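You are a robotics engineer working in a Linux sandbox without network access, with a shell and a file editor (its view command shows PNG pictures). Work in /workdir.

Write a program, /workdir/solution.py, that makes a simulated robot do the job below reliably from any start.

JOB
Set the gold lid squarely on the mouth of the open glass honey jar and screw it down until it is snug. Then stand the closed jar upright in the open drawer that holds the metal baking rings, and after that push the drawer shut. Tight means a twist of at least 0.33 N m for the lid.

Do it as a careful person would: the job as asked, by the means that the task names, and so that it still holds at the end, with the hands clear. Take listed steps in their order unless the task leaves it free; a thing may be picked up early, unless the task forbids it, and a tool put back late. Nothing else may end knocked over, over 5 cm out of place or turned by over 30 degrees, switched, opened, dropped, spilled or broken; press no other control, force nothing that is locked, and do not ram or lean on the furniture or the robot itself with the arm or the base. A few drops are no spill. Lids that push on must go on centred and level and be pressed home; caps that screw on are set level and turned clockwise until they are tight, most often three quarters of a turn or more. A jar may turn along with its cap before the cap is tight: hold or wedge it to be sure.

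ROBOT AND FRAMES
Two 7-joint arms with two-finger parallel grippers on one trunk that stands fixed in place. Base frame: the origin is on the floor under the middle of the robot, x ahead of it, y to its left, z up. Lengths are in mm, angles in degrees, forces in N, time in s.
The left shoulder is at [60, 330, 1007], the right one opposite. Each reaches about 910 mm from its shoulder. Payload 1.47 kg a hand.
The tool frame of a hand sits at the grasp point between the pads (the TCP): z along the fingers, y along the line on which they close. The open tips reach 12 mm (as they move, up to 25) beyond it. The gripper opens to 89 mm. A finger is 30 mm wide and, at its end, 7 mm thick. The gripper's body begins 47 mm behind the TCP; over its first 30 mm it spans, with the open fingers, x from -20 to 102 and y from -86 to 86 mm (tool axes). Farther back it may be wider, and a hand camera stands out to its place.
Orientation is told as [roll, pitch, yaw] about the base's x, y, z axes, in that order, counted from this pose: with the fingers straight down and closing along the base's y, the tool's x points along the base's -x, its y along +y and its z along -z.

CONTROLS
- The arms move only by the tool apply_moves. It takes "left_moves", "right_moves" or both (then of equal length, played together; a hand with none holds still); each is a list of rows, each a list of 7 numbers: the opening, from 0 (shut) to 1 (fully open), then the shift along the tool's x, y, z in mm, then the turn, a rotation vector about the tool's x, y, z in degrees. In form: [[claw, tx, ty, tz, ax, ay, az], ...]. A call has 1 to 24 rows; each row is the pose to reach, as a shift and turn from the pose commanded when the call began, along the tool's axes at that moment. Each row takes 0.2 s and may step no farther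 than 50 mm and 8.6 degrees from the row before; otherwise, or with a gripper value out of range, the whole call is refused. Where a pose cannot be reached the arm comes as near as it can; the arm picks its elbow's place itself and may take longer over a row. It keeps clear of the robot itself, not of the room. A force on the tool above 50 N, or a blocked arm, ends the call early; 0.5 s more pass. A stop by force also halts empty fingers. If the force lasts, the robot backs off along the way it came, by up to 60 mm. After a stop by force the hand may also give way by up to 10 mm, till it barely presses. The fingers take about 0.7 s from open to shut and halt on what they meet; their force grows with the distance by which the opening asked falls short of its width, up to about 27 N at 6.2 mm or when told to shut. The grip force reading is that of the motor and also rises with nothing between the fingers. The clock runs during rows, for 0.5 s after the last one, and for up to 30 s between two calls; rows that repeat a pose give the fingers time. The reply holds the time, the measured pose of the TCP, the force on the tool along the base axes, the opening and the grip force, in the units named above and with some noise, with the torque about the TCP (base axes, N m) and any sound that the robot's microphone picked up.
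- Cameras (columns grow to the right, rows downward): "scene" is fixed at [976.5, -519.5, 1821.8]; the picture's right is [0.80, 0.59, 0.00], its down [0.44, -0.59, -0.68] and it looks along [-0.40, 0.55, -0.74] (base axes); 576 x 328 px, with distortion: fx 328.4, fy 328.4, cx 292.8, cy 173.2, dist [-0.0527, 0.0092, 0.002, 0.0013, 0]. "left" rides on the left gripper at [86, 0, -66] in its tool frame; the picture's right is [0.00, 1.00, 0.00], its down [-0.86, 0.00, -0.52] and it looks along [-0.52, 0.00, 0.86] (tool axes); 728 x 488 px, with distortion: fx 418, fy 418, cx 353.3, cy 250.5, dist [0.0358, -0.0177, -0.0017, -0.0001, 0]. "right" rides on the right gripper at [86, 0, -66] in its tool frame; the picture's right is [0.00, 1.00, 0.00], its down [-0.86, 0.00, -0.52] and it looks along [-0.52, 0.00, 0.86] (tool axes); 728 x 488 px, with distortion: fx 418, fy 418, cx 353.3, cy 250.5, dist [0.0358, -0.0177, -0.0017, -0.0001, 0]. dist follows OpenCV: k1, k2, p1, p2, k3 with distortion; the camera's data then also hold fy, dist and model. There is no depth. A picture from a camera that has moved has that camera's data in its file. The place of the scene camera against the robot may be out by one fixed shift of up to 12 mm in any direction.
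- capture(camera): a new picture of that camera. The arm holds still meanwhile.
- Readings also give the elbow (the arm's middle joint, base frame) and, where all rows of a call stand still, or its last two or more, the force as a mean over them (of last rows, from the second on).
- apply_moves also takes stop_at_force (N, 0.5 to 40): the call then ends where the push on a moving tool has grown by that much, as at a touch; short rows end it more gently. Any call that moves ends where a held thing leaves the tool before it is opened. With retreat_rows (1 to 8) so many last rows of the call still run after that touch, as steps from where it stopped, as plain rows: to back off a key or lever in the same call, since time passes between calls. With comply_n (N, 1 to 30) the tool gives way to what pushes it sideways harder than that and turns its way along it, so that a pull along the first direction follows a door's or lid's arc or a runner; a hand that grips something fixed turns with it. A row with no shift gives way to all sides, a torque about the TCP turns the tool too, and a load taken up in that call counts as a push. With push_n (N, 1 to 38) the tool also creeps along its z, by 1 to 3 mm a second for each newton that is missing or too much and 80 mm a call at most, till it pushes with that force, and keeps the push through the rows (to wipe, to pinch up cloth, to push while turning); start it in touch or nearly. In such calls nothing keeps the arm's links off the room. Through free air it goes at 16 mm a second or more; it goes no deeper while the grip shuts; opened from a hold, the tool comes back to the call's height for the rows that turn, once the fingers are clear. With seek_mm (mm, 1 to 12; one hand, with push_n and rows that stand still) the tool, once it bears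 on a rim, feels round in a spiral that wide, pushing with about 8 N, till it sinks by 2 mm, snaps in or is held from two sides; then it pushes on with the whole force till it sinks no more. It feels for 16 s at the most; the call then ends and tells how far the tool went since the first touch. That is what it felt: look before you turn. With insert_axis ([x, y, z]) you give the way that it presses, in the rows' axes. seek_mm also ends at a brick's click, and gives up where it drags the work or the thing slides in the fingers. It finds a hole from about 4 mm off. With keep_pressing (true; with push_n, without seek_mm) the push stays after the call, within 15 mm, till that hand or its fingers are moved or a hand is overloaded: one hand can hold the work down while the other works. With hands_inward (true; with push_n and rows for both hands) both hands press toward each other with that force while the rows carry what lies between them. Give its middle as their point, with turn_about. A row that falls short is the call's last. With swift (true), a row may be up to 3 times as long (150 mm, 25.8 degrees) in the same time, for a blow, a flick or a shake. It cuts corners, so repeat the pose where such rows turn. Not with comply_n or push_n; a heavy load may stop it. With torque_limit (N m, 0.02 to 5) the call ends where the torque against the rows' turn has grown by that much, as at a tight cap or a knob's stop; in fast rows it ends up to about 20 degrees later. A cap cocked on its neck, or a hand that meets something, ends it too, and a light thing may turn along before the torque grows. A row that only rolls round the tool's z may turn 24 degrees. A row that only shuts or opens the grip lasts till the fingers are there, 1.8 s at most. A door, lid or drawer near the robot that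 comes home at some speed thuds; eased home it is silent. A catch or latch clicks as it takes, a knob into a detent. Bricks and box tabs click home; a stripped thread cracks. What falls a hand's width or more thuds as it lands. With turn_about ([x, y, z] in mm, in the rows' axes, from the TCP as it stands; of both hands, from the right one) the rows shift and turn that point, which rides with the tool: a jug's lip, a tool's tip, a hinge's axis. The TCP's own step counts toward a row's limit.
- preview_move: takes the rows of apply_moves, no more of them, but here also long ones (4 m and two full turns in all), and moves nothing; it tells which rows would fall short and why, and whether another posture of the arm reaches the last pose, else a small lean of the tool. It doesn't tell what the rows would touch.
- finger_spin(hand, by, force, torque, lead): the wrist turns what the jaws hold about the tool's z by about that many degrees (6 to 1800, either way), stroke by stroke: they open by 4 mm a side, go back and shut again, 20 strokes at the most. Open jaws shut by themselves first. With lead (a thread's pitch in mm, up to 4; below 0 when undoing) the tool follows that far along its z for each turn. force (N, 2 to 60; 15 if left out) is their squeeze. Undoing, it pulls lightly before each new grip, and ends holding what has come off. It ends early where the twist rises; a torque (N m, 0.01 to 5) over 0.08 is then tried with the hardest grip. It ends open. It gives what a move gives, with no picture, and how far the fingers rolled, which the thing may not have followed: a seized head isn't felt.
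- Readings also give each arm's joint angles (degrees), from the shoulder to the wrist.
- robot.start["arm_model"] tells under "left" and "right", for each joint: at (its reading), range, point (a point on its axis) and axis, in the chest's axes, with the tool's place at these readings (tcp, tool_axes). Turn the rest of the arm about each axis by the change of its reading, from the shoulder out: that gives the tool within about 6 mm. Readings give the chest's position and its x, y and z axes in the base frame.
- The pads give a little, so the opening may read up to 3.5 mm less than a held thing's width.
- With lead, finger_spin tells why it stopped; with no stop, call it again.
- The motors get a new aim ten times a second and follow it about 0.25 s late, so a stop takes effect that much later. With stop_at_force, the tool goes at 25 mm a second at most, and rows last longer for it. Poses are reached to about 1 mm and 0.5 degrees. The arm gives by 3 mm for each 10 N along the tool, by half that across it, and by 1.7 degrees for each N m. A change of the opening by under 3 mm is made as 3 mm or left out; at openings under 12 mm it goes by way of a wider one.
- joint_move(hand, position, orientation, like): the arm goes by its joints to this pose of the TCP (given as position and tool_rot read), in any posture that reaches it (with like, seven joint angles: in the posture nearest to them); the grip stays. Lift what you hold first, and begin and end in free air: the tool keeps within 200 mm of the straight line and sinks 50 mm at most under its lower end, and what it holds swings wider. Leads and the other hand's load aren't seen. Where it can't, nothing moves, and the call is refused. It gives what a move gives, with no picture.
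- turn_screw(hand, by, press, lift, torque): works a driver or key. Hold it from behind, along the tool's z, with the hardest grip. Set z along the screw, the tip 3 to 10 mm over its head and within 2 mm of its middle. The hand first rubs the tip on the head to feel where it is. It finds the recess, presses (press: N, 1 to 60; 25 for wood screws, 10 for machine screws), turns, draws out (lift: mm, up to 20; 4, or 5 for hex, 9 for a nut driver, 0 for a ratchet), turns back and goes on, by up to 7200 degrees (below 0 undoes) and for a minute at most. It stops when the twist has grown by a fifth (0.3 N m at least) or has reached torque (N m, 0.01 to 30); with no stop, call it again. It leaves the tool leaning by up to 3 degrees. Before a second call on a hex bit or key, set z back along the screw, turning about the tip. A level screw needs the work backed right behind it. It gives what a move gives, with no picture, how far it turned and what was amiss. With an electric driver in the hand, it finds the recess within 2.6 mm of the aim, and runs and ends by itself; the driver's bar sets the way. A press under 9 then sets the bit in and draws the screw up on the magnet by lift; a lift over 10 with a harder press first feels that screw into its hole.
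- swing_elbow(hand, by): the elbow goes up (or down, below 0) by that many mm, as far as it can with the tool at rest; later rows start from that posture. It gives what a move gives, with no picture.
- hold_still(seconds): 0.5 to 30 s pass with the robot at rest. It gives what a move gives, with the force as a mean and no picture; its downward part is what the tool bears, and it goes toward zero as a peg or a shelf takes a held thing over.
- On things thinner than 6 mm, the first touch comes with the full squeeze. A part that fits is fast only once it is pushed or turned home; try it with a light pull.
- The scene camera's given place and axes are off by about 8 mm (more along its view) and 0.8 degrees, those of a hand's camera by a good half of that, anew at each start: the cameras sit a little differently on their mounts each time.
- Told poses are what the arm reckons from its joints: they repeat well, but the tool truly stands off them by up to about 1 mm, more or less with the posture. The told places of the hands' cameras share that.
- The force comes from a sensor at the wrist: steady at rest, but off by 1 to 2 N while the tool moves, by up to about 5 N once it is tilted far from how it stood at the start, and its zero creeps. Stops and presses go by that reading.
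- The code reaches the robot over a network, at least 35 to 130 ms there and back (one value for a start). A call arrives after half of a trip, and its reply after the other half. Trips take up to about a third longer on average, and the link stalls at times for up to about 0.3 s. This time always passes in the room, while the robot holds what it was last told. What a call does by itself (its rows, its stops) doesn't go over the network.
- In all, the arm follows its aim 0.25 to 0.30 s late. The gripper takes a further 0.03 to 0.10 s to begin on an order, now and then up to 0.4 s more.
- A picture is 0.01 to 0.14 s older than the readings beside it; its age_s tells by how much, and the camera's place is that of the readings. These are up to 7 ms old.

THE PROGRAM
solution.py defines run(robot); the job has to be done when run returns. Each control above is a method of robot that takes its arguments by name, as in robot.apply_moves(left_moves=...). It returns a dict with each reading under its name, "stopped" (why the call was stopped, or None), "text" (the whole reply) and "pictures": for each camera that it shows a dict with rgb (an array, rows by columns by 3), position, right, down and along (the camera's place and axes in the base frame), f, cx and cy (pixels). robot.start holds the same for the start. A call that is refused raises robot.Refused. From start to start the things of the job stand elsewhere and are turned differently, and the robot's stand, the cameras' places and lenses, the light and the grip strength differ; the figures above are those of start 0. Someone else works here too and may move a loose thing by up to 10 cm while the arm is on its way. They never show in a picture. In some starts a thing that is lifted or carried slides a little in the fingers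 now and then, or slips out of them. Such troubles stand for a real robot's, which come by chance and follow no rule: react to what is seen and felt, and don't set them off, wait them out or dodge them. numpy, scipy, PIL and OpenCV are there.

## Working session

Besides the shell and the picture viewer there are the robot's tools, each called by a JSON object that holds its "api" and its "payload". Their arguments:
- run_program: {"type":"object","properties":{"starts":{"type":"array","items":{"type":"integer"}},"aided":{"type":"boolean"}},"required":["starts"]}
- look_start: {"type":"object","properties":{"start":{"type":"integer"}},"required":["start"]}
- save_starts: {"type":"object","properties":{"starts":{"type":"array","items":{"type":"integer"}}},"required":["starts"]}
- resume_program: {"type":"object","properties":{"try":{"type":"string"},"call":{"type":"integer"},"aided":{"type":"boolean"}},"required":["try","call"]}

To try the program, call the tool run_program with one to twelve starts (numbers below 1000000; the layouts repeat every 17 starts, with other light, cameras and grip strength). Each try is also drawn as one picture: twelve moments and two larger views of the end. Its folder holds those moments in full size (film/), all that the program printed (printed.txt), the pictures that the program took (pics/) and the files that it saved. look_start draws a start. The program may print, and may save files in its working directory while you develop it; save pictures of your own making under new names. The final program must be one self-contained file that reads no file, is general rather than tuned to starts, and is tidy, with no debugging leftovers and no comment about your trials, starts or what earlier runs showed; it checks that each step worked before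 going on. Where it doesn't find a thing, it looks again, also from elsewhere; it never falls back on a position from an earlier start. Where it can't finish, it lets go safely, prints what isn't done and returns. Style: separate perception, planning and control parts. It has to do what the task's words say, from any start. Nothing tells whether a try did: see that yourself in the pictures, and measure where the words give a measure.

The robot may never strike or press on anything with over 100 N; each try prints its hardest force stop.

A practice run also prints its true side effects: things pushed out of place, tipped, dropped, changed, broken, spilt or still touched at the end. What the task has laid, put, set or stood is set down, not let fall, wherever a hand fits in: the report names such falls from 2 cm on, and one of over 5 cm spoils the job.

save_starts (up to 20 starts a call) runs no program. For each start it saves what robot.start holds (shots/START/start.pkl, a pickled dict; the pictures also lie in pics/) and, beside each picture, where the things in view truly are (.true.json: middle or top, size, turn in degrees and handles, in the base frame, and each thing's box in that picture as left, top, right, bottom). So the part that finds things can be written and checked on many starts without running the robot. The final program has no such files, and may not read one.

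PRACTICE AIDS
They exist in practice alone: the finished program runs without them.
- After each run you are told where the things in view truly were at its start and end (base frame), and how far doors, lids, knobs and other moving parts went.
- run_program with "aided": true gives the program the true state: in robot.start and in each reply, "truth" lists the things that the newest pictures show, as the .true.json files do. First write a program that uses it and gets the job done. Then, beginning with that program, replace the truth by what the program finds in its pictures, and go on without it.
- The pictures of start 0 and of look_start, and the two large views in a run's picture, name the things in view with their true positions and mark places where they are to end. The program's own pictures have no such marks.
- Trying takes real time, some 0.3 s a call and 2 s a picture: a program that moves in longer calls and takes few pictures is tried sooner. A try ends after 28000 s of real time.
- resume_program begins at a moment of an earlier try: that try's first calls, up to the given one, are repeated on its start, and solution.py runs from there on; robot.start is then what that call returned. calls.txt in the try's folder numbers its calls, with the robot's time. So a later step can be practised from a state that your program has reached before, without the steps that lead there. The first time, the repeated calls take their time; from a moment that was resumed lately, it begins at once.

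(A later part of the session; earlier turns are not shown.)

```bash
cd /workdir && cat src/a_head.py src/b_percept.py src/c_calib.py src/d_find.py src/e_things.py
```

```text
"""Close the honey jar with its lid, stand it in the open drawer and push the drawer shut.

One hand (the holder) grips the jar from the side while the other (the capper) sets the lid on
and screws it down. Lengths are in mm, angles in degrees, forces in N, twists in N m.
"""
from contextlib import contextmanager, suppress
from dataclasses import dataclass, replace
from itertools import product

import cv2
import numpy as np
from scipy.optimize import least_squares
from scipy.spatial.transform import Rotation

UP = np.array([0.0, 0.0, 1.0])
SIDES = ("left", "right")

# The kitchen's furniture.
WORKTOP = 910.0
WORKTOP_DEPTH = 440.0
DRAWER_FLOOR, DRAWER_RIM, PANEL_TOP = 739.0, 815.0, 852.0
DRAWER_HALF_WIDTH, DRAWER_WALL, PANEL_THICKNESS = 267.0, 14.0, 17.0
SHUT_FRONT = 12.0

# Shapes of the things, as (height, radius) from their foot upward.
LID_PROFILE = ((0.0, 29.45), (12.0, 28.7), (13.6, 27.5))
JAR_PROFILE = ((1.0, 31.0), (5.0, 34.7), (30.0, 34.9), (57.0, 34.7), (65.0, 32.8), (78.0, 28.3),
               (92.5, 27.35), (94.7, 26.85), (96.0, 25.7))
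JAR_RADIUS = 35.0

# Heights of the lid's lower edge over the jar's foot, and the rise of its thread in one turn.
LID_ARRIVING, LID_HOVERING, LID_SEATED, LID_TIGHT = 104.0, 100.0, 88.8, 86.0
PITCH = 4.0

# The hand: its camera's mount and the straight edges that a finger shows to that camera.
CAMERA_PLACE = np.array([86.0, 0.0, -65.5])
CAMERA_AXES = np.array([[0.0, -0.856, -0.517], [1.0, 0.0, 0.0], [0.0, -0.517, 0.856]])
FINGER_EDGES = (((-14.3, 0.0, -20.0), (-14.3, 0.0, 6.0)),
                ((-10.0, 0.0, 11.3), (10.0, 0.0, 11.3)),
                ((15.0, 3.5, 11.4), (15.0, 6.0, 11.4)),
                ((16.0, 7.05, 8.0), (16.0, 7.05, 1.0)))


def unit(v):
    return v / np.linalg.norm(v, axis=-1, keepdims=True)


def ramp(value, low, high):
    return np.clip((value - low) / (high - low), 0.0, 1.0)


def circle(radius, height, count):
    turn = np.linspace(0, 2 * np.pi, count, endpoint=False)
    return np.column_stack([radius * np.cos(turn), radius * np.sin(turn), np.full(count, height)])


def direction(heading):
    turn = np.radians(heading)
    return np.stack([np.cos(turn), np.sin(turn), np.zeros_like(turn)], -1)


def heading_of(v):
    return np.degrees(np.arctan2(v[..., 1], v[..., 0]))


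def wrap(angle):
    return (angle + 180) % 360 - 180


def at_height(point, z):
    return point * [1, 1, 0] + UP * z


# ------------------------------------------------------------------------------------------------
# Perception
# ------------------------------------------------------------------------------------------------

class View:
    """A picture together with the place and the lens of the camera that took it."""

    def __init__(self, picture, position=None, axes=None, tint=None):
        tint = worktop_tint(picture) if tint is None else tint
        self.rgb = cv2.GaussianBlur((picture["rgb"] / tint).astype(np.float32), (0, 0), 0.7)
        self.position = np.array(picture["position"], float) if position is None else position
        told = np.column_stack([picture[key] for key in ("right", "down", "along")])
        self.axes = told if axes is None else axes
        self.focal = np.array([picture["f"], picture.get("fy", picture["f"])], float)
        self.centre = np.array([picture["cx"], picture["cy"]], float)
        self.dist = np.array(picture.get("dist", np.zeros(5)), float)
        self.size = np.array(self.rgb.shape[1::-1])

    def project(self, points):
        """Pixels of points; those behind the camera or far aside come out far off the picture."""
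        local = (points - self.position) @ self.axes
        x, y = np.moveaxis(local[..., :2] / np.maximum(local[..., 2:], 1.0), -1, 0)
        k1, k2, p1, p2, k3 = self.dist
        r2 = np.minimum(x * x + y * y, 2.0)
        gain = 1 + r2 * (k1 + r2 * (k2 + r2 * k3))
        near = r2 < 2.0
        u = x * gain + near * (2 * p1 * x * y + p2 * (r2 + 2 * x * x))
        v = y * gain + near * (2 * p2 * x * y + p1 * (r2 + 2 * y * y))
        return np.stack([u, v], -1) * self.focal + self.centre

    def rays(self, pixels):
        plain = (np.reshape(pixels, (-1, 1, 2)) - self.centre) / self.focal
        plain = cv2.undistortPoints(plain, np.eye(3), self.dist)[:, 0]
        return unit(np.column_stack([plain, np.ones(len(plain))]) @ self.axes.T)

    def on_level(self, rays, z):
        """Where rays from the camera meet the level plane at height z."""
        return self.position + rays * (z - self.position[2]) / np.minimum(rays[..., 2:], -0.02)

    def contains(self, pixels, margin=1):
        return np.all((pixels >= margin) & (pixels < self.size - 1 - margin), axis=-1)

    def sample(self, pixels, image=None):
        grid = np.clip(pixels, -5, self.size + 5).astype(np.float32)
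        image = self.rgb if image is None else image
        return cv2.remap(image, grid, None, cv2.INTER_LINEAR, borderMode=cv2.BORDER_REPLICATE)


def whiteness(rgb):
    """1 for the pale worktop, also in shade; 0 for what is dark or strongly coloured."""
    low, high = rgb.min(-1), rgb.max(-1)
    return ramp(low, 70, 105) * ramp(low / (high + 1), 0.5, 0.62)


def goldness(rgb):
    """1 for the lid's metal, whose yellow pales where it is overexposed."""
    r, g, b = np.moveaxis(rgb, -1, 0)
    yellow = (g - b) / (g + 12)
    strong, glaring = ramp(yellow, 0.18, 0.36), ramp(yellow, 0.03, 0.12) * ramp(r, 205, 235)
    return np.maximum(strong, glaring) * ramp(g / (r + 1), 0.56, 0.68)


def redness(rgb):
    r, g, b = np.moveaxis(rgb, -1, 0)
    return ramp((r - np.maximum(g, b)) / (r + 12), 0.25, 0.42)


def tanness(rgb):
    r, g, b = np.moveaxis(rgb, -1, 0)
    return ramp(g / (r + 1), 0.52, 0.65) * ramp((r - b) / (r + 5), 0.1, 0.2)


def worktop_tint(picture):
    """The colour cast of a camera, told from the worktop where it is not overexposed."""
    pixels = np.asarray(picture["rgb"], np.float32)[::4, ::4].reshape(-1, 3)
    pale = pixels[(whiteness(pixels) > 0.9) & (pixels.max(1) > 150) & (pixels.max(1) < 248)]
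    return np.median(pale / pale[:, :1], 0) if len(pale) > 300 else np.array([1.0, 0.92, 0.82])


def across(values, inside, outside):
    """Weighted means of the samples just inside and just outside each place on outward tracks."""
    window = np.r_[np.full(6, inside), np.zeros(3), np.full(6, outside)][None] / 6
    return cv2.filter2D(values.astype(np.float32), -1, window, borderType=cv2.BORDER_REPLICATE)


def end_of(membership):
    """An edge detector for outward tracks: it responds where a region of one colour ends."""
    def detector(colours, slope):
        member = membership(colours)
        drop = across(member, 1, -1)
        return slope * drop * (drop > 0.3) * (across(member, 0, 1) < 0.35)
    return detector


def end_of_glass(colours, slope):
    """Responds to the outermost sharp edge that has the worktop behind it."""
    darkens = np.gradient(colours.sum(-1), axis=1) > 0
    sharp = (slope > 5) & darkens & (across(whiteness(colours), 0, 1) > 0.7)
    place = np.arange(sharp.shape[1])
    outermost = (sharp * place).max(1, keepdims=True)
    return slope * sharp * (place > outermost - 6)


def end_of_metal(colours, slope):
    """Seen from close by, the lid's rim glares: before the worktop only its thin edge shows."""
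    white, place = whiteness(colours), np.arange(slope.shape[1])
    peaks = (slope > 4) & (slope >= cv2.dilate(slope, np.ones((1, 3))))
    peaks &= across(white, 0, 1) > 0.7
    rim = slope * peaks * (place == (peaks * place).max(1, keepdims=True))
    before_worktop = white[:, -6:].mean(1, keepdims=True) > 0.7
    return np.where(before_worktop, rim, end_of(goldness)(colours, slope))


def end_of_shine(colours, slope):
    """Responds where something bright ends before a darker ground."""
    drop = across(np.log(colours[..., 1] + 20), 1, -1)
    return slope * drop * (drop > 0.15)


def find_edges(view, pixels, normals, reach, detector):
    """Search along each outward normal. Gives the offsets of the edges and which were found."""
    steps = np.arange(-reach - 4, reach + 4.1, 0.5)
    tracks = pixels[:, None] + normals[:, None] * steps[:, None]
    colours = view.sample(tracks)
    slope = np.linalg.norm(np.gradient(colours, axis=1), axis=-1)
    strength = detector(colours, slope) * view.contains(tracks, 3)
    best = strength[:, 8:-8].argmax(1) + 8
    rows = np.arange(len(pixels))[:, None]
    around = best[:, None] + np.arange(-3, 4)
    peak = slope[rows, around]
    weights = np.maximum(peak - 0.5 * peak.max(1, keepdims=True), 1e-6)
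    return (weights * steps[around]).sum(1) / weights.sum(1), strength[rows[:, 0], best] > 1.5


def fit_outline(view, outline, guess, spread, reaches, detector):
    """Fit a model to the edges in a picture, searching less far in each round.

    outline(params) gives a function from params to the pixels of the model's outline, and the
    outward normals there. Returns the params and the share of the outline that edges confirm.
    """
    guess = params = np.array(guess, float)
    for reach in reaches:
        pixels_of, normals = outline(params)
        pixels = pixels_of(params)
        offsets, found = find_edges(view, pixels, normals, reach, detector)
        if found.sum() < 8:
            return params, 0.0
        edges = pixels + normals * offsets[:, None]

        def misses(p):
            return ((pixels_of(p) - edges) * normals).sum(1)

        def residuals(p):
            miss = misses(p)[found] / (0.2 * reach)
            return np.r_[np.sign(miss) * np.sqrt(np.log1p(miss ** 2)), 0.5 * (p - guess) / spread]

        params = least_squares(residuals, params, method="lm", max_nfev=200).x
    return params, np.mean(found & (np.abs(misses(params)) < 0.5 * reaches[-1]))


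def round_outline(view, profile):
    """Outline model of an upright round thing; params are its foot and its lean about x and y."""
    shape = np.concatenate([circle(radius, height, 120) for height, radius in profile])
    tangents = np.cross(UP, unit(shape * [1, 1, 0]))

    def pixels(points, p):
        lean = Rotation.from_rotvec([p[3], p[4], 0], degrees=True)
        return view.project(lean.apply(points) + p[:3])

    def outline(params):
        flat = pixels(shape, params)
        hull = cv2.convexHull(flat.astype(np.float32), returnPoints=False)[:, 0]
        along = unit(pixels(shape[hull] + 0.1 * tangents[hull], params) - flat[hull] + 1e-9)
        normals = along[:, ::-1] * [1, -1]
        normals *= np.sign(((flat[hull] - flat[hull].mean(0)) * normals).sum(1))[:, None]
        return (lambda p: pixels(shape[hull], p)), normals

    return outline


def camera_pose(mount):
    """Place and axes of a hand's camera in the tool frame, from its shift and turn (mount)."""
    turn = Rotation.from_rotvec(mount[3:], degrees=True).as_matrix()
    return CAMERA_PLACE + CAMERA_AXES @ mount[:3], CAMERA_AXES @ turn


def fit_mount(picture, gap):
    """Tell from the open fingers how the camera sits. Gives the mount and the share confirmed."""
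    view = View(picture, *camera_pose(np.zeros(6)))
    finger = np.concatenate([np.linspace(a, b, 8) for a, b in FINGER_EDGES]) + [0, gap / 2, 0]
    points = np.stack([finger, finger * [1, -1, 1]])
    flat = view.project(points).reshape(2, -1, 8, 2)
    normals = np.repeat(unit(flat[:, :, -1] - flat[:, :, 0])[..., ::-1] * [1, -1], 8, axis=1)
    flat = flat.reshape(2, -1, 2)
    normals *= np.sign(((flat - flat.mean(1, keepdims=True)) * normals).sum(-1, keepdims=True))
    points, normals = points.reshape(-1, 3), normals.reshape(-1, 2)

    ground = np.percentile(view.rgb.max(-1), 70)

    def darkness(rgb):
        return 1 - ramp(rgb.max(-1) / ground, 0.6, 0.78)

    shifts = np.array(list(product(np.arange(-12, 12.1), np.arange(-12, 12.1), range(-18, 19, 2))))
    pixels = view.project(points - (shifts @ CAMERA_AXES.T)[:, None])
    dark = cv2.GaussianBlur(darkness(view.rgb), (0, 0), 1.5)
    contrast = view.sample(pixels - 3 * normals, dark) - view.sample(pixels + 3 * normals, dark)
    shift = shifts[contrast.mean(1).argmax()]

    def pixels_of(mount):
        view.position, view.axes = camera_pose(mount)
        return view.project(points)

    return fit_outline(view, lambda _: (pixels_of, normals), np.r_[shift, 0, 0, 0],
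                       np.array([8, 8, 8, 0.15, 0.15, 0.3]), (6, 3, 2), end_of(darkness))


@dataclass
class Counter:
    """The frame of the counter: inward from the front edge of its pale top, along it, and up."""
    heading: float
    distance: float

    @property
    def axes(self):
        return np.column_stack([direction(self.heading), direction(self.heading + 90), UP])

    def local(self, points):
        return points @ self.axes - [self.distance, 0, 0]

    def world(self, points):
        return (np.asarray(points) + [self.distance, 0, 0]) @ self.axes.T

    def grid(self, inward, along, z):
        return self.world(np.stack(np.meshgrid(inward, along, [z], indexing="ij"), -1)[:, :, 0])


def edge_points(view):
    """Points where the pale worktop ends at wood, each with the way into the worktop."""
    white = whiteness(view.rgb)
    grey = np.clip(view.rgb.min(-1), 0, 255).astype(np.uint8)
    pixels = np.argwhere(cv2.Canny(grey, 60, 150, L2gradient=True))[:, ::-1].astype(float)[None]
    if pixels.size == 0:
        return np.zeros((0, 3)), np.zeros((0, 3))
    smooth = cv2.GaussianBlur(white, (0, 0), 2.5)
    uphill = unit(view.sample(pixels, np.dstack(np.gradient(smooth)[::-1])) + 1e-9)
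    wood = np.max([redness(view.sample(pixels - step * uphill)) for step in (2, 4, 7)], 0)[0]
    points, beside, within = (view.on_level(view.rays(pixels + step), WORKTOP)
                              for step in (0, uphill[..., ::-1] * [1, -1], uphill))
    inward = unit(np.cross(beside - points, UP) + 1e-9)
    inward *= np.sign(((within - points) * inward).sum(1, keepdims=True))
    behind = view.project(points + inward * np.array([15, 40, 90, 150, 220, 290])[:, None, None])
    pale = ((view.sample(behind, white) > 0.5) | ~view.contains(behind)).mean(0)
    keep = (wood > 0.5) & (pale > 0.8) & (np.linalg.norm(points[:, :2], axis=1) < 1150)
    return points[keep], inward[keep]


def find_counter(views):
    """Fit the worktop's front edge as the longest line that faces the robot, or give None."""
    points, inward = map(np.concatenate, zip(*map(edge_points, views)))
    best, inliers = 150, None
    for heading in range(-90, 91):
        facing = points[inward @ direction(heading) > 0.93]
        depth, along = (facing @ Counter(heading, 0).axes).T[:2]
        for distance in range(200, 900, 10):
            near = np.abs(depth - distance) < 15
            if near.sum() * 10 > best and len(np.unique(along[near] // 10)) * 10 > best:
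                best, inliers = len(np.unique(along[near] // 10)) * 10, facing[near]
    if inliers is None:
        return None
    line = cv2.fitLine(inliers[:, :2].astype(np.float32), cv2.DIST_WELSCH, 2, 0.01, 0.001)
    dx, dy, x, y = line[:, 0]
    normal = np.array([dy, -dx, 0.0]) * np.sign(dy * x - dx * y)
    return Counter(heading_of(normal), normal @ [x, y, 0])


@dataclass
class Drawer:
    """The open drawer in the counter's frame, with the bare places on its floor."""
    middle: float
    front: float
    places: np.ndarray
    room: np.ndarray


def drawer_wood(view, counter, inward, along):
    """A map of the pale wood of a drawer at the height of its rim, and of what the view covers."""
    pixels = view.project(counter.grid(inward, along, DRAWER_RIM))
    return tanness(view.sample(pixels)), view.contains(pixels)


def stands_out(view, counter, drawer):
    """Whether any of the drawer's pale wood shows before the counter's edge."""
    wood, seen = drawer_wood(view, counter, np.arange(drawer.front - 10, -10, 2.0),
                             drawer.middle + np.arange(-240, 241, 4.0))
    return ((wood * seen).sum(1) > 0.5 * np.maximum(seen.sum(1), 20)).sum() > 3


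def find_drawer(view, counter):
    """Find the pulled-out drawer with the rings in a view from above, or give None."""
    along = np.arange(-1300, 1300, 2.0)
    wood, seen = drawer_wood(view, counter, np.arange(-110, -30, 2.0), along)
    half = int(DRAWER_HALF_WIDTH / 2)
    shown = (2 * wood.mean(0) - 1) * seen.all(0)
    sides = np.convolve(shown, np.r_[-np.ones(15), np.ones(15), np.zeros(2 * half - 30),
                                     np.ones(15), -np.ones(15)] / 30, "same")
    body = np.convolve(shown, np.ones(2 * half), "same") / (2 * half)
    best = (sides * (body > 0.2)).argmax()
    if sides[best] < 0.6 or body[best] <= 0.2:
        return None
    middle = along[best] - 1

    inward = np.arange(-420, -20, 1.0)
    wood, seen = drawer_wood(view, counter, inward, middle + np.arange(-240, 241, 4.0))
    share = (wood * seen).sum(1) / np.maximum(seen.sum(1), 1)
    front = inward[np.convolve(share, np.r_[-np.ones(10), np.ones(10)][::-1], "same").argmax()]

    inward = np.arange(front + DRAWER_WALL, 0, 2.0)
    along = np.arange(DRAWER_WALL - DRAWER_HALF_WIDTH, DRAWER_HALF_WIDTH - DRAWER_WALL, 2.0)
    pixels = view.project(counter.grid(inward, middle + along, DRAWER_FLOOR + 15))
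    floor = cv2.GaussianBlur(np.log(view.sample(pixels)[..., 1:].mean(-1) + 15), (0, 0), 1.0)
    across_grain = (np.abs(np.gradient(floor, axis=1)) > 0.035) & (np.abs(along) < along[-1] - 40)
    _, labels, stats, _ = cv2.connectedComponentsWithStats(across_grain.astype(np.uint8))
    rings = across_grain & (stats[labels, cv2.CC_STAT_AREA] > 12)
    if rings.sum() < 100:
        return None
    bare = np.pad(~rings & view.contains(pixels), 1).astype(np.uint8)
    room = 2 * cv2.distanceTransform(bare, cv2.DIST_L2, 5)[1:-1:5, 1:-1:5]
    places = counter.grid(inward[::5], middle + along[::5], DRAWER_FLOOR)
    free = room > JAR_RADIUS + 10
    return Drawer(middle, front, places[free], room[free])


@dataclass(frozen=True)
class Kind:
    """How a thing looks and where it is pinched; heights count from its foot."""
    name: str
    height: float
    radius: float
    colour: object
    colour_heights: tuple
    profile: tuple
    detector: object
    least_share: float
    pinch_height: float
    pinch_width: float
    weight: float


LID = Kind("lid", 14, 29.7, goldness, (8, 13), LID_PROFILE, end_of(goldness), 0.33, 3, 59, 0.1)
OPEN_JAR = Kind("jar", 96, 35, redness, (20, 40, 58), JAR_PROFILE, end_of_glass, 0.2, 79, 54, 4.5)
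MOUTH = replace(OPEN_JAR, name="mouth", profile=JAR_PROFILE[-3:])
NEAR_LID = replace(LID, detector=end_of_metal, least_share=0.25)
CLOSED_JAR = replace(LID, name="closed jar", height=100, radius=35, colour_heights=(94, 99),
                     profile=tuple((h + LID_TIGHT, r) for h, r in LID_PROFILE), pinch_height=77,
                     weight=4.6)
STOWED_JAR = replace(CLOSED_JAR, detector=end_of_shine)


def search(view, counter, kind):
    """The place that shows the thing's colour with bare worktop round it, or None."""
    places = counter.grid(np.arange(12, WORKTOP_DEPTH, 7), np.arange(-1100, 1100, 7), WORKTOP)
    places = places[view.contains(view.project(places + UP * kind.colour_heights[-1]), 8)
                    & (np.linalg.norm(places[..., :2], axis=-1) < 1100) & (places[..., 0] > 150)]
    if len(places) == 0:
        return None

    def shares(points, image):
        pixels = view.project(points)
        inward = counter.local(view.on_level(unit(points - view.position), WORKTOP))[..., 0]
        valid = view.contains(pixels) & (inward > 12) & (inward < WORKTOP_DEPTH)
        return (view.sample(pixels, image) * valid).mean(1), valid.mean(1)

    core = np.concatenate([circle(r, h, 8) for h in kind.colour_heights for r in (10, 22)])
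    middles = places + UP * kind.height / 2
    sight = unit(middles - view.position)
    aside = unit(np.cross(sight, view.axes[:, 1]))
    halo = circle(kind.radius + 0.3 * kind.height + 12, 0, 20)
    halo = halo[:, :1] * aside[:, None] + halo[:, 1:2] * np.cross(sight, aside)[:, None]
    coloured, _ = shares(places[:, None] + core, kind.colour(view.rgb))
    pale, valid = shares(middles[:, None] + halo, whiteness(view.rgb))
    score = coloured * pale / np.maximum(valid, 0.5)
    best = score.argmax()
    near = (np.linalg.norm(places - places[best], axis=1) < 40) & (score > 0.8 * score[best])
    return places[near].mean(0) if score[best] > 0.15 else None


def fit_thing(view, kind, foot, doubt, rise=0.01, lean=0.01):
    """Fit a thing's outline near a foot known to within doubt.

    Its height and lean may differ by about rise and lean. Gives foot, lean and confirmed share.
    """
    scale = view.focal[0] / np.linalg.norm(foot + UP * kind.profile[-1][0] - view.position)
    reaches = np.geomspace(np.clip(doubt * scale, 5, 50), 2.5, 5).round()
    params, share = fit_outline(view, round_outline(view, kind.profile), np.r_[foot, 0, 0],
                                np.array([doubt, doubt, rise, lean, lean]), reaches, kind.detector)
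    return params[:3], params[3:], share


def spot(view, counter, kind):
    """The foot of a thing that stands on the worktop, if its colour and outline agree, or None."""
    rough = search(view, counter, kind)
    if rough is None:
        return None
    foot, _, share = fit_thing(view, kind, rough, 15)
    return foot if share > kind.least_share and np.linalg.norm(foot - rough) < 28 else None


def shows_gold(view, foot):
    """Whether the lid's colour shows where a lid with this foot would have its rim."""
    rim = foot + np.stack([circle(27, height, 24) for height in (3, 7, 11)])
    return goldness(view.sample(view.project(rim))).mean() > 0.25


def stands_at(view, foot):
    """Whether the closed jar stands upright at about this place in the drawer."""
    for doubt in (6, 20):
        seen, _, share = fit_thing(view, STOWED_JAR, foot, doubt, rise=1)
        if share > STOWED_JAR.least_share and np.all(np.abs(seen - foot) < [30, 30, 18]):
            return True
    return False
```

```bash
cd /workdir && cat src/f_plan.py
```

```text
# ------------------------------------------------------------------------------------------------
# Planning
# ------------------------------------------------------------------------------------------------

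TRAVEL_HEIGHT = 1130.0
STANDOFF = 100.0
CARRY_LIFT = 13.0
HOLD_HEIGHT, HOLD_TILT, HOLD_SHORT = 44.0, 77.0, 4.0
STROKE = 70.0


@dataclass(frozen=True)
class Pose:
    """A pose of the tool, or an array of them.

    The heading is where the camera's side faces; the tilt swings the fingers from straight down
    toward that heading.
    """
    position: np.ndarray
    heading: np.ndarray
    tilt: np.ndarray

    @property
    def axes(self):
        heading, tilt = np.broadcast_arrays(self.heading, np.radians(self.tilt))
        x = direction(heading) * np.cos(tilt)[..., None] + UP * np.sin(tilt)[..., None]
        y = direction(heading - 90)
        return np.stack([x, y, np.cross(x, y)], -1)

    @classmethod
    def with_point(cls, tool_point, at, heading, tilt):
        """The pose that puts a point of the tool at a point of the room."""
        axes = cls(at, heading, tilt).axes
        return cls(at - (axes @ np.asarray(tool_point, float)[..., None])[..., 0], heading, tilt)

    def spread(self):
        """The same poses, with position, heading and tilt given for each of them."""
        shape = np.broadcast(self.position[..., 0], self.heading, self.tilt).shape
        return Pose(np.broadcast_to(self.position, shape + (3,)),
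                    np.broadcast_to(self.heading, shape), np.broadcast_to(self.tilt, shape))

    def __getitem__(self, index):
        full = self.spread()
        return Pose(full.position[index], full.heading[index], full.tilt[index])

    def moved(self, shift=0.0, turn=0.0):
        return Pose(self.position + shift, self.heading + turn, self.tilt)

    def backed(self, distance=STANDOFF):
        return self.moved(-distance * self.axes[..., 2])


@dataclass(frozen=True)
class Room:
    """What the arms keep clear of, as boxes (low corner, high corner) in the counter's frame."""
    counter: Counter
    boxes: tuple = (((-7, -2000, 0), (900, 2000, WORKTOP)),
                    ((WORKTOP_DEPTH, -2000, 0), (900, 2000, 1600)))

    def with_drawer(self, drawer):
        left, right = drawer.middle + DRAWER_HALF_WIDTH, drawer.middle - DRAWER_HALF_WIDTH
        body = ((drawer.front, right, 700), (0, left, DRAWER_RIM))
        panel = ((drawer.front - PANEL_THICKNESS, right - 20, 680),
                 (drawer.front, left + 20, PANEL_TOP))
        return replace(self, boxes=self.boxes + (body, panel))

    def with_thing(self, kind, foot):
        foot, half = self.counter.local(foot), kind.radius * np.array([1, 1, 0])
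        return replace(self, boxes=self.boxes + ((foot - half, foot + half + UP * kind.height),))

    def with_balls(self, centres, radii):
        centres, half = self.counter.local(centres), 0.9 * radii[:, None]
        return replace(self, boxes=self.boxes + tuple(zip(centres - half, centres + half)))

    def clearance(self, centres, radii):
        local = self.counter.local(centres)
        gaps = [np.linalg.norm(local - np.clip(local, *box), axis=-1) for box in self.boxes]
        return (np.min(gaps, 0) - radii).min(-1)


class Arm:
    """The kinematics and the bulk of one arm. Methods take many postures at once."""
    WRIST_BACK = 247.0
    HAND_BALLS = np.array([
        (0, 50, -14, 11), (0, -50, -14, 11), (0, 58, -32, 15), (0, -58, -32, 15), (0, 70, -54, 16),
        (0, -70, -54, 16), (0, 35, -67, 20), (0, -35, -67, 20), (0, 0, -67, 20), (0, 28, -98, 33),
        (0, -28, -98, 33), (0, 0, -135, 42), (0, 0, -185, 45), (0, 0, -240, 45), (-37, 0, -95, 19),
        (-37, 0, -110, 19), (55, 0, -72, 15), (93, 0, -80, 22)], float)

    def __init__(self, start, side):
        model = start["arm_model"][side]
        chest, frame = np.array(start["chest position"]), np.array(start["chest axes"])
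        self.rest = np.array(model["at"], float)
        self.low, self.high = np.array(model["range"], float).T
        self.points = chest + np.array(model["point"]) @ frame
        self.hinges = unit(np.array(model["axis"]) @ frame)
        self.tcp = chest + np.array(model["tcp"]) @ frame
        self.tool = Rotation.from_matrix((np.array(model["tool_axes"]) @ frame).T).as_matrix()
        self.shoulder = self.points[0]
        self.length = np.linalg.norm(np.diff(self.points[[0, 3, 5]], axis=0), axis=1).sum()
        outward = np.copysign(30, self.shoulder[1])
        self.parked = Pose(at_height(self.shoulder + 380 * direction(outward), 1200), outward, 0.0)

    def bearing(self, position):
        return heading_of(position - self.shoulder)

    def to_wrist(self, pose):
        return pose.backed(self.WRIST_BACK).position - self.shoulder

    def unwound(self, pose):
        """The pose's heading, counted so that the wrist does not wind round to reach it."""
        bearing = self.bearing(pose.position)
        return bearing + wrap(pose.heading - bearing)

    def forward(self, joints):
        """The tool's position and axes, and each joint's point and hinge."""
        turns = np.radians(joints - self.rest).T[..., None, None]
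        rotation, shift = np.tile(np.eye(3), (len(joints), 1, 1)), 0.0
        points, hinges = [], []
        for point, hinge, turn in zip(self.points, self.hinges, turns):
            points.append(rotation @ point + shift)
            hinges.append(rotation @ hinge)
            k = np.cross(np.eye(3), hinge)
            rotation = rotation @ (np.eye(3) + np.sin(turn) * k + (1 - np.cos(turn)) * (k @ k))
            shift = points[-1] - rotation @ point
        tcp, tool = rotation @ self.tcp + shift, rotation @ self.tool
        return tcp, tool, np.stack(points, 1), np.stack(hinges, 1)

    def solve(self, poses):
        """Elbow-up joint angles for a row of poses, and by how much each pose is missed."""
        axes, bearing = poses.axes, self.bearing(poses.position)
        joints = np.tile([0.0, 20, 0, 80, 0, 60, 0], (len(bearing), 1))
        joints[:, 0] = np.sign(self.hinges[0, 2]) * bearing
        joints[:, 6] = np.sign(self.hinges[0, 2]) * -wrap(poses.heading - bearing)
        weights = np.array([1, 1, 0.2, 1, 1, 1, 1])
        for _ in range(30):
            tcp, tool, points, hinges = self.forward(joints)
            turn = Rotation.from_matrix(axes @ tool.transpose(0, 2, 1)).as_rotvec()
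            miss = np.hstack([(poses.position - tcp) / 300, turn])
            jacobian = np.concatenate([np.cross(hinges, tcp[:, None] - points) / 300, hinges], 2)
            jacobian *= weights[:, None]
            normal = jacobian.transpose(0, 2, 1) @ jacobian + 1e-3 * np.eye(6)
            step = np.degrees(jacobian @ np.linalg.solve(normal, miss[..., None]))[..., 0] * weights
            step *= 15 / np.maximum(np.abs(step).max(1, keepdims=True), 15)
            joints = np.clip(joints + step, self.low, self.high)
        return joints, 300 * np.linalg.norm(miss, axis=1)

    def balls(self, joints):
        """Centres and radii of balls that cover the hand, the forearm and the elbow."""
        tcp, tool, points, _ = self.forward(joints)
        hand = tcp[:, None] + self.HAND_BALLS[:, :3] @ tool.transpose(0, 2, 1)
        forearm = np.linspace(points[:, 5], points[:, 3], 6, axis=1)
        radii = np.r_[self.HAND_BALLS[:, 3], np.linspace(48, 70, 6)]
        return np.concatenate([hand, forearm], 1), radii

    def gate(self, pose):
        """A pose in free air above this one, drawn toward the shoulder so that it is in reach."""
        outward = at_height(pose.position - self.shoulder, 0)
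        reach = np.linalg.norm(self.to_wrist(pose)[..., :2], axis=-1)
        excess = np.maximum(reach - 480 - pose.tilt, 0)[..., None]
        height = np.maximum(pose.position[..., 2:], TRAVEL_HEIGHT)
        return replace(pose, position=at_height(pose.position, height) - excess * unit(outward))

    def strain_in_row(self, room, poses):
        """How near each pose of a row comes to a limit or an obstacle; infinite beyond."""
        joints, miss = self.solve(poses)
        centres, radii = self.balls(joints)
        wrists = centres[:, len(self.HAND_BALLS)]
        stretch = np.linalg.norm(wrists - self.shoulder, axis=1) / self.length
        play = np.minimum(joints - self.low, self.high - joints).min(1)
        clearance = room.clearance(centres, radii)
        cost = (2 * ramp(stretch, 0.88, 0.985) + 2 * ramp(-clearance, -35, -4)
                + ramp(-play, -35, -6) + np.abs(joints[:, [4, 6]]).sum(1) / 200)
        return np.where((miss < 2) & (stretch < 0.985) & (play > 6) & (clearance > 4), cost, np.inf)

    def strain(self, room, *poses):
        """The worst strain over several arrays of poses, entry by entry."""
        worst = 0.0
        for pose in map(Pose.spread, poses):
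            tried = np.linalg.norm(self.to_wrist(pose), axis=-1) < self.length + 80
            tried &= np.isfinite(worst)
            strain = np.full(tried.shape, np.inf)
            if tried.any():
                strain[tried] = self.strain_in_row(room, pose[tried])
            worst = np.maximum(worst, strain)
        return worst

    def strain_of_visit(self, room, grip):
        return self.strain(room, grip, grip.backed(), self.gate(grip.backed()))


def cheapest(poses, costs):
    """The pose of least cost with that cost; (None, inf) if there is none."""
    index = np.unravel_index(np.argmin(costs), costs.shape)
    return (poses[index], costs[index]) if np.isfinite(costs[index]) else (None, np.inf)


def pinch_pose(kind, foot, heading, tilt):
    """The pose in which the fingertips' lowest corners reach down to the thing's pinch height."""
    tilt = np.asarray(tilt, float)
    on_tips = np.stack(np.broadcast_arrays(-tilt / 4, 0, 20), -1)
    height = kind.pinch_height + (15 - tilt / 4) * np.sin(np.radians(tilt))
    return Pose.with_point(on_tips, foot + UP * height[..., None], heading, tilt)


def hold_pose(foot, heading):
    return Pose(foot + UP * HOLD_HEIGHT - HOLD_SHORT * direction(heading), heading, HOLD_TILT)


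def plan_look(arms, room, target, tilts, height=1240.0):
    """Choose an arm and a pose that aim a hand's camera at the target from that height."""
    headings = room.counter.heading + np.array([0, -20, 20, -40, 40, -60, 60])[:, None]
    sight = Pose(target, headings, np.array(tilts)).axes @ CAMERA_AXES[:, 2]
    camera = target + sight * (height - target[2]) / sight[..., 2:]
    poses = Pose.with_point(CAMERA_PLACE, camera, headings, np.array(tilts))
    liking = np.abs(headings - room.counter.heading) / 20 + np.arange(len(tilts)) / 2
    options = [(side, *cheapest(poses, arm.strain(room, poses, arm.gate(poses)) + liking))
               for side, arm in arms.items()]
    side, pose, _ = min(options, key=lambda option: option[2])
    return side, pose


def plan_pinch(arm, room, kind, feet, tilt, penalties=0.0):
    """The best way to pinch a thing at any one of these feet: the pose, the foot and the cost."""
    feet = np.reshape(feet, (-1, 1, 3))
    widest = 120 if tilt == 0 else 60
    poses = pinch_pose(kind, feet, arm.bearing(feet) + np.arange(-widest, widest + 1, 15), tilt)
    costs = arm.strain_of_visit(room, poses) + np.reshape(penalties, (-1, 1))
    pose, cost = cheapest(poses, costs)
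    return pose, feet[costs.min(1).argmin(), 0], cost


@dataclass(frozen=True)
class Carry:
    """How one hand takes a thing up and where it sets it down."""
    side: str
    pick: Pose
    place: Pose
    goal: np.ndarray
    cost: float


def plan_carry(arms, room, kind, foot, goals, penalties=0.0):
    """Choose the arm, the tilt and the goal for carrying a thing, or give None."""
    carries = []
    for (side, arm), tilt in product(arms.items(), (15, 25, 35, 45)):
        pick, _, pick_cost = plan_pinch(arm, room, kind, foot, tilt)
        if pick is not None:
            place, goal, place_cost = plan_pinch(arm, room, kind, goals, tilt, penalties)
            if place is not None:
                cost = pick_cost + place_cost + abs(tilt - 25) / 30
                carries.append(Carry(side, pick, place, goal, cost))
    return min(carries, key=lambda carry: carry.cost, default=None)


def plan_route(arm, room, pick, place):
    """The poses of a carry, from the lift to above the goal.

    A goal before the counter is approached along the worktop, not over the bare floor.
    """
    lifted = pick.moved(CARRY_LIFT * UP)
    above = replace(place, position=at_height(place.position, lifted.position[2]))
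    start, end = room.counter.local(lifted.position), room.counter.local(above.position)
    if end[0] < 0 and abs(start[1] - end[1]) > 100:
        leaving = [JAR_RADIUS + 10, end[1] + np.copysign(60, start[1] - end[1]), end[2]]
        part = abs(leaving[1] - start[1]) / abs(end[1] - start[1])
        corner = Pose(room.counter.world(leaving),
                      pick.heading + part * wrap(place.heading - pick.heading), pick.tilt)
        if np.isfinite(arm.strain(room, corner[None])[0]):
            return lifted, corner, above
    return lifted, above


def plan_stowing(arms, room, foot, drawer):
    """Plan the closed jar's carry to a roomy place in the drawer, clear of the counter's edge."""
    inward = room.counter.local(drawer.places)[:, 0]
    room_left = np.minimum(drawer.room, -10 - inward)
    best = np.argsort(-room_left)[:30:3]
    best = best[room_left[best] > JAR_RADIUS + 10]
    if len(best) == 0:
        return None
    return plan_carry(arms, room, CLOSED_JAR, foot, drawer.places[best], -room_left[best] / 10)


def distance_to_hold(point, foot, heading):
    """How far a point lies from the line along which the holder reaches for the jar."""
    offset, forward = at_height(point - foot, 0), direction(heading)
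    along = np.clip((offset * forward).sum(-1, keepdims=True), -350, 0)
    return np.linalg.norm(offset - along * forward, axis=-1)


@dataclass(frozen=True)
class Capping:
    """Where the jar is closed and by which hands; fetch brings it there, if it is not there yet."""
    foot: np.ndarray
    holder: str
    capper: str
    heading: float
    fetch: Carry


def plan_capping(arms, room, jar, lid, drawer):
    """Choose where to close the jar, preferably where it stands, or give None."""
    places = room.counter.grid(np.arange(60, 200, 30), np.arange(-900, 900, 25), WORKTOP)
    feet = np.vstack([jar, places.reshape(-1, 3)])[:, None]
    distances = np.linalg.norm(feet - jar, axis=-1)
    turns = np.array([0, -15, 15])
    options = []
    for holder, capper in (SIDES, SIDES[::-1]):
        headings = arms[holder].bearing(feet) + turns
        grip = pinch_pose(LID, feet + UP * LID_TIGHT, headings, 0)
        strokes = grip.backed(50), grip.moved(turn=STROKE / 2), grip.moved(turn=-STROKE / 2)
        lid_room = distance_to_hold(lid, feet, headings)
        costs = (arms[holder].strain_of_visit(room, hold_pose(feet, headings))
                 + arms[capper].strain(room, *strokes)
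                 + np.where(lid_room > 140, 2 * ramp(-lid_room, -200, -140), np.inf)
                 + np.where(distances > 0, 3 + distances / 300, 0) + np.abs(turns) / 30
                 + min(plan_pinch(arms[capper], room, LID, lid, 0)[2], 8))
        for index in np.flatnonzero(np.isfinite(costs.min(1))):
            best = index, costs[index].argmin()
            options.append((costs[best], index, holder, capper, headings[best]))
    for _, index, holder, capper, heading in sorted(options)[:20]:
        foot = feet[index, 0]
        fetch = plan_carry(arms, room.with_thing(LID, lid), OPEN_JAR, jar, foot) if index else None
        if (fetch or not index) and plan_stowing(arms, room, foot, drawer):
            return Capping(foot, holder, capper, heading, fetch)
    return None


def plan_lid_fetch(arms, room, lid, capping):
    """Plan to bring the lid to where the capper can pinch it with its fingers straight down."""
    places = room.counter.grid(np.arange(60, 200, 40), np.arange(-900, 900, 40), WORKTOP)
    goals, capper = places.reshape(-1, 3), arms[capping.capper]
    costs = capper.strain_of_visit(room, pinch_pose(LID, goals, capper.bearing(goals), 0))
    costs += np.where(distance_to_hold(goals, capping.foot, capping.heading) > 180, 0, np.inf)
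    costs += np.linalg.norm(goals - lid, axis=1) / 150
    best = np.argsort(costs)[:6]
    return plan_carry(arms, room, LID, lid, goals[best], costs[best])


def plan_push(arms, room, drawer):
    """Choose an arm and the pose in which its shut fingertips touch the drawer's panel."""
    offsets = np.arange(-200, 201, 50)[:, None, None]
    turns, tilts = np.array([0, -20, 20])[:, None], np.array([60, 45, 75, 35])
    face, along = drawer.front - PANEL_THICKNESS, drawer.middle + offsets.ravel()
    contacts = room.counter.grid([face], along, PANEL_TOP - 25)[0, :, None, None]
    poses = Pose.with_point((14, 0, 25), contacts, room.counter.heading + turns, tilts)
    inward = direction(room.counter.heading)
    liking = np.abs(offsets) / 150 + np.abs(turns) / 15 + np.abs(tilts - 60) / 40
    options = [(side, *cheapest(poses, liking + np.maximum(
        arm.strain_of_visit(room.with_drawer(drawer), poses.moved(-25 * inward)),
        arm.strain(room, poses.moved((SHUT_FRONT - drawer.front + 5) * inward)))))
        for side, arm in arms.items()]
    side, pose, _ = min(options, key=lambda option: option[2])
    return side, pose
```

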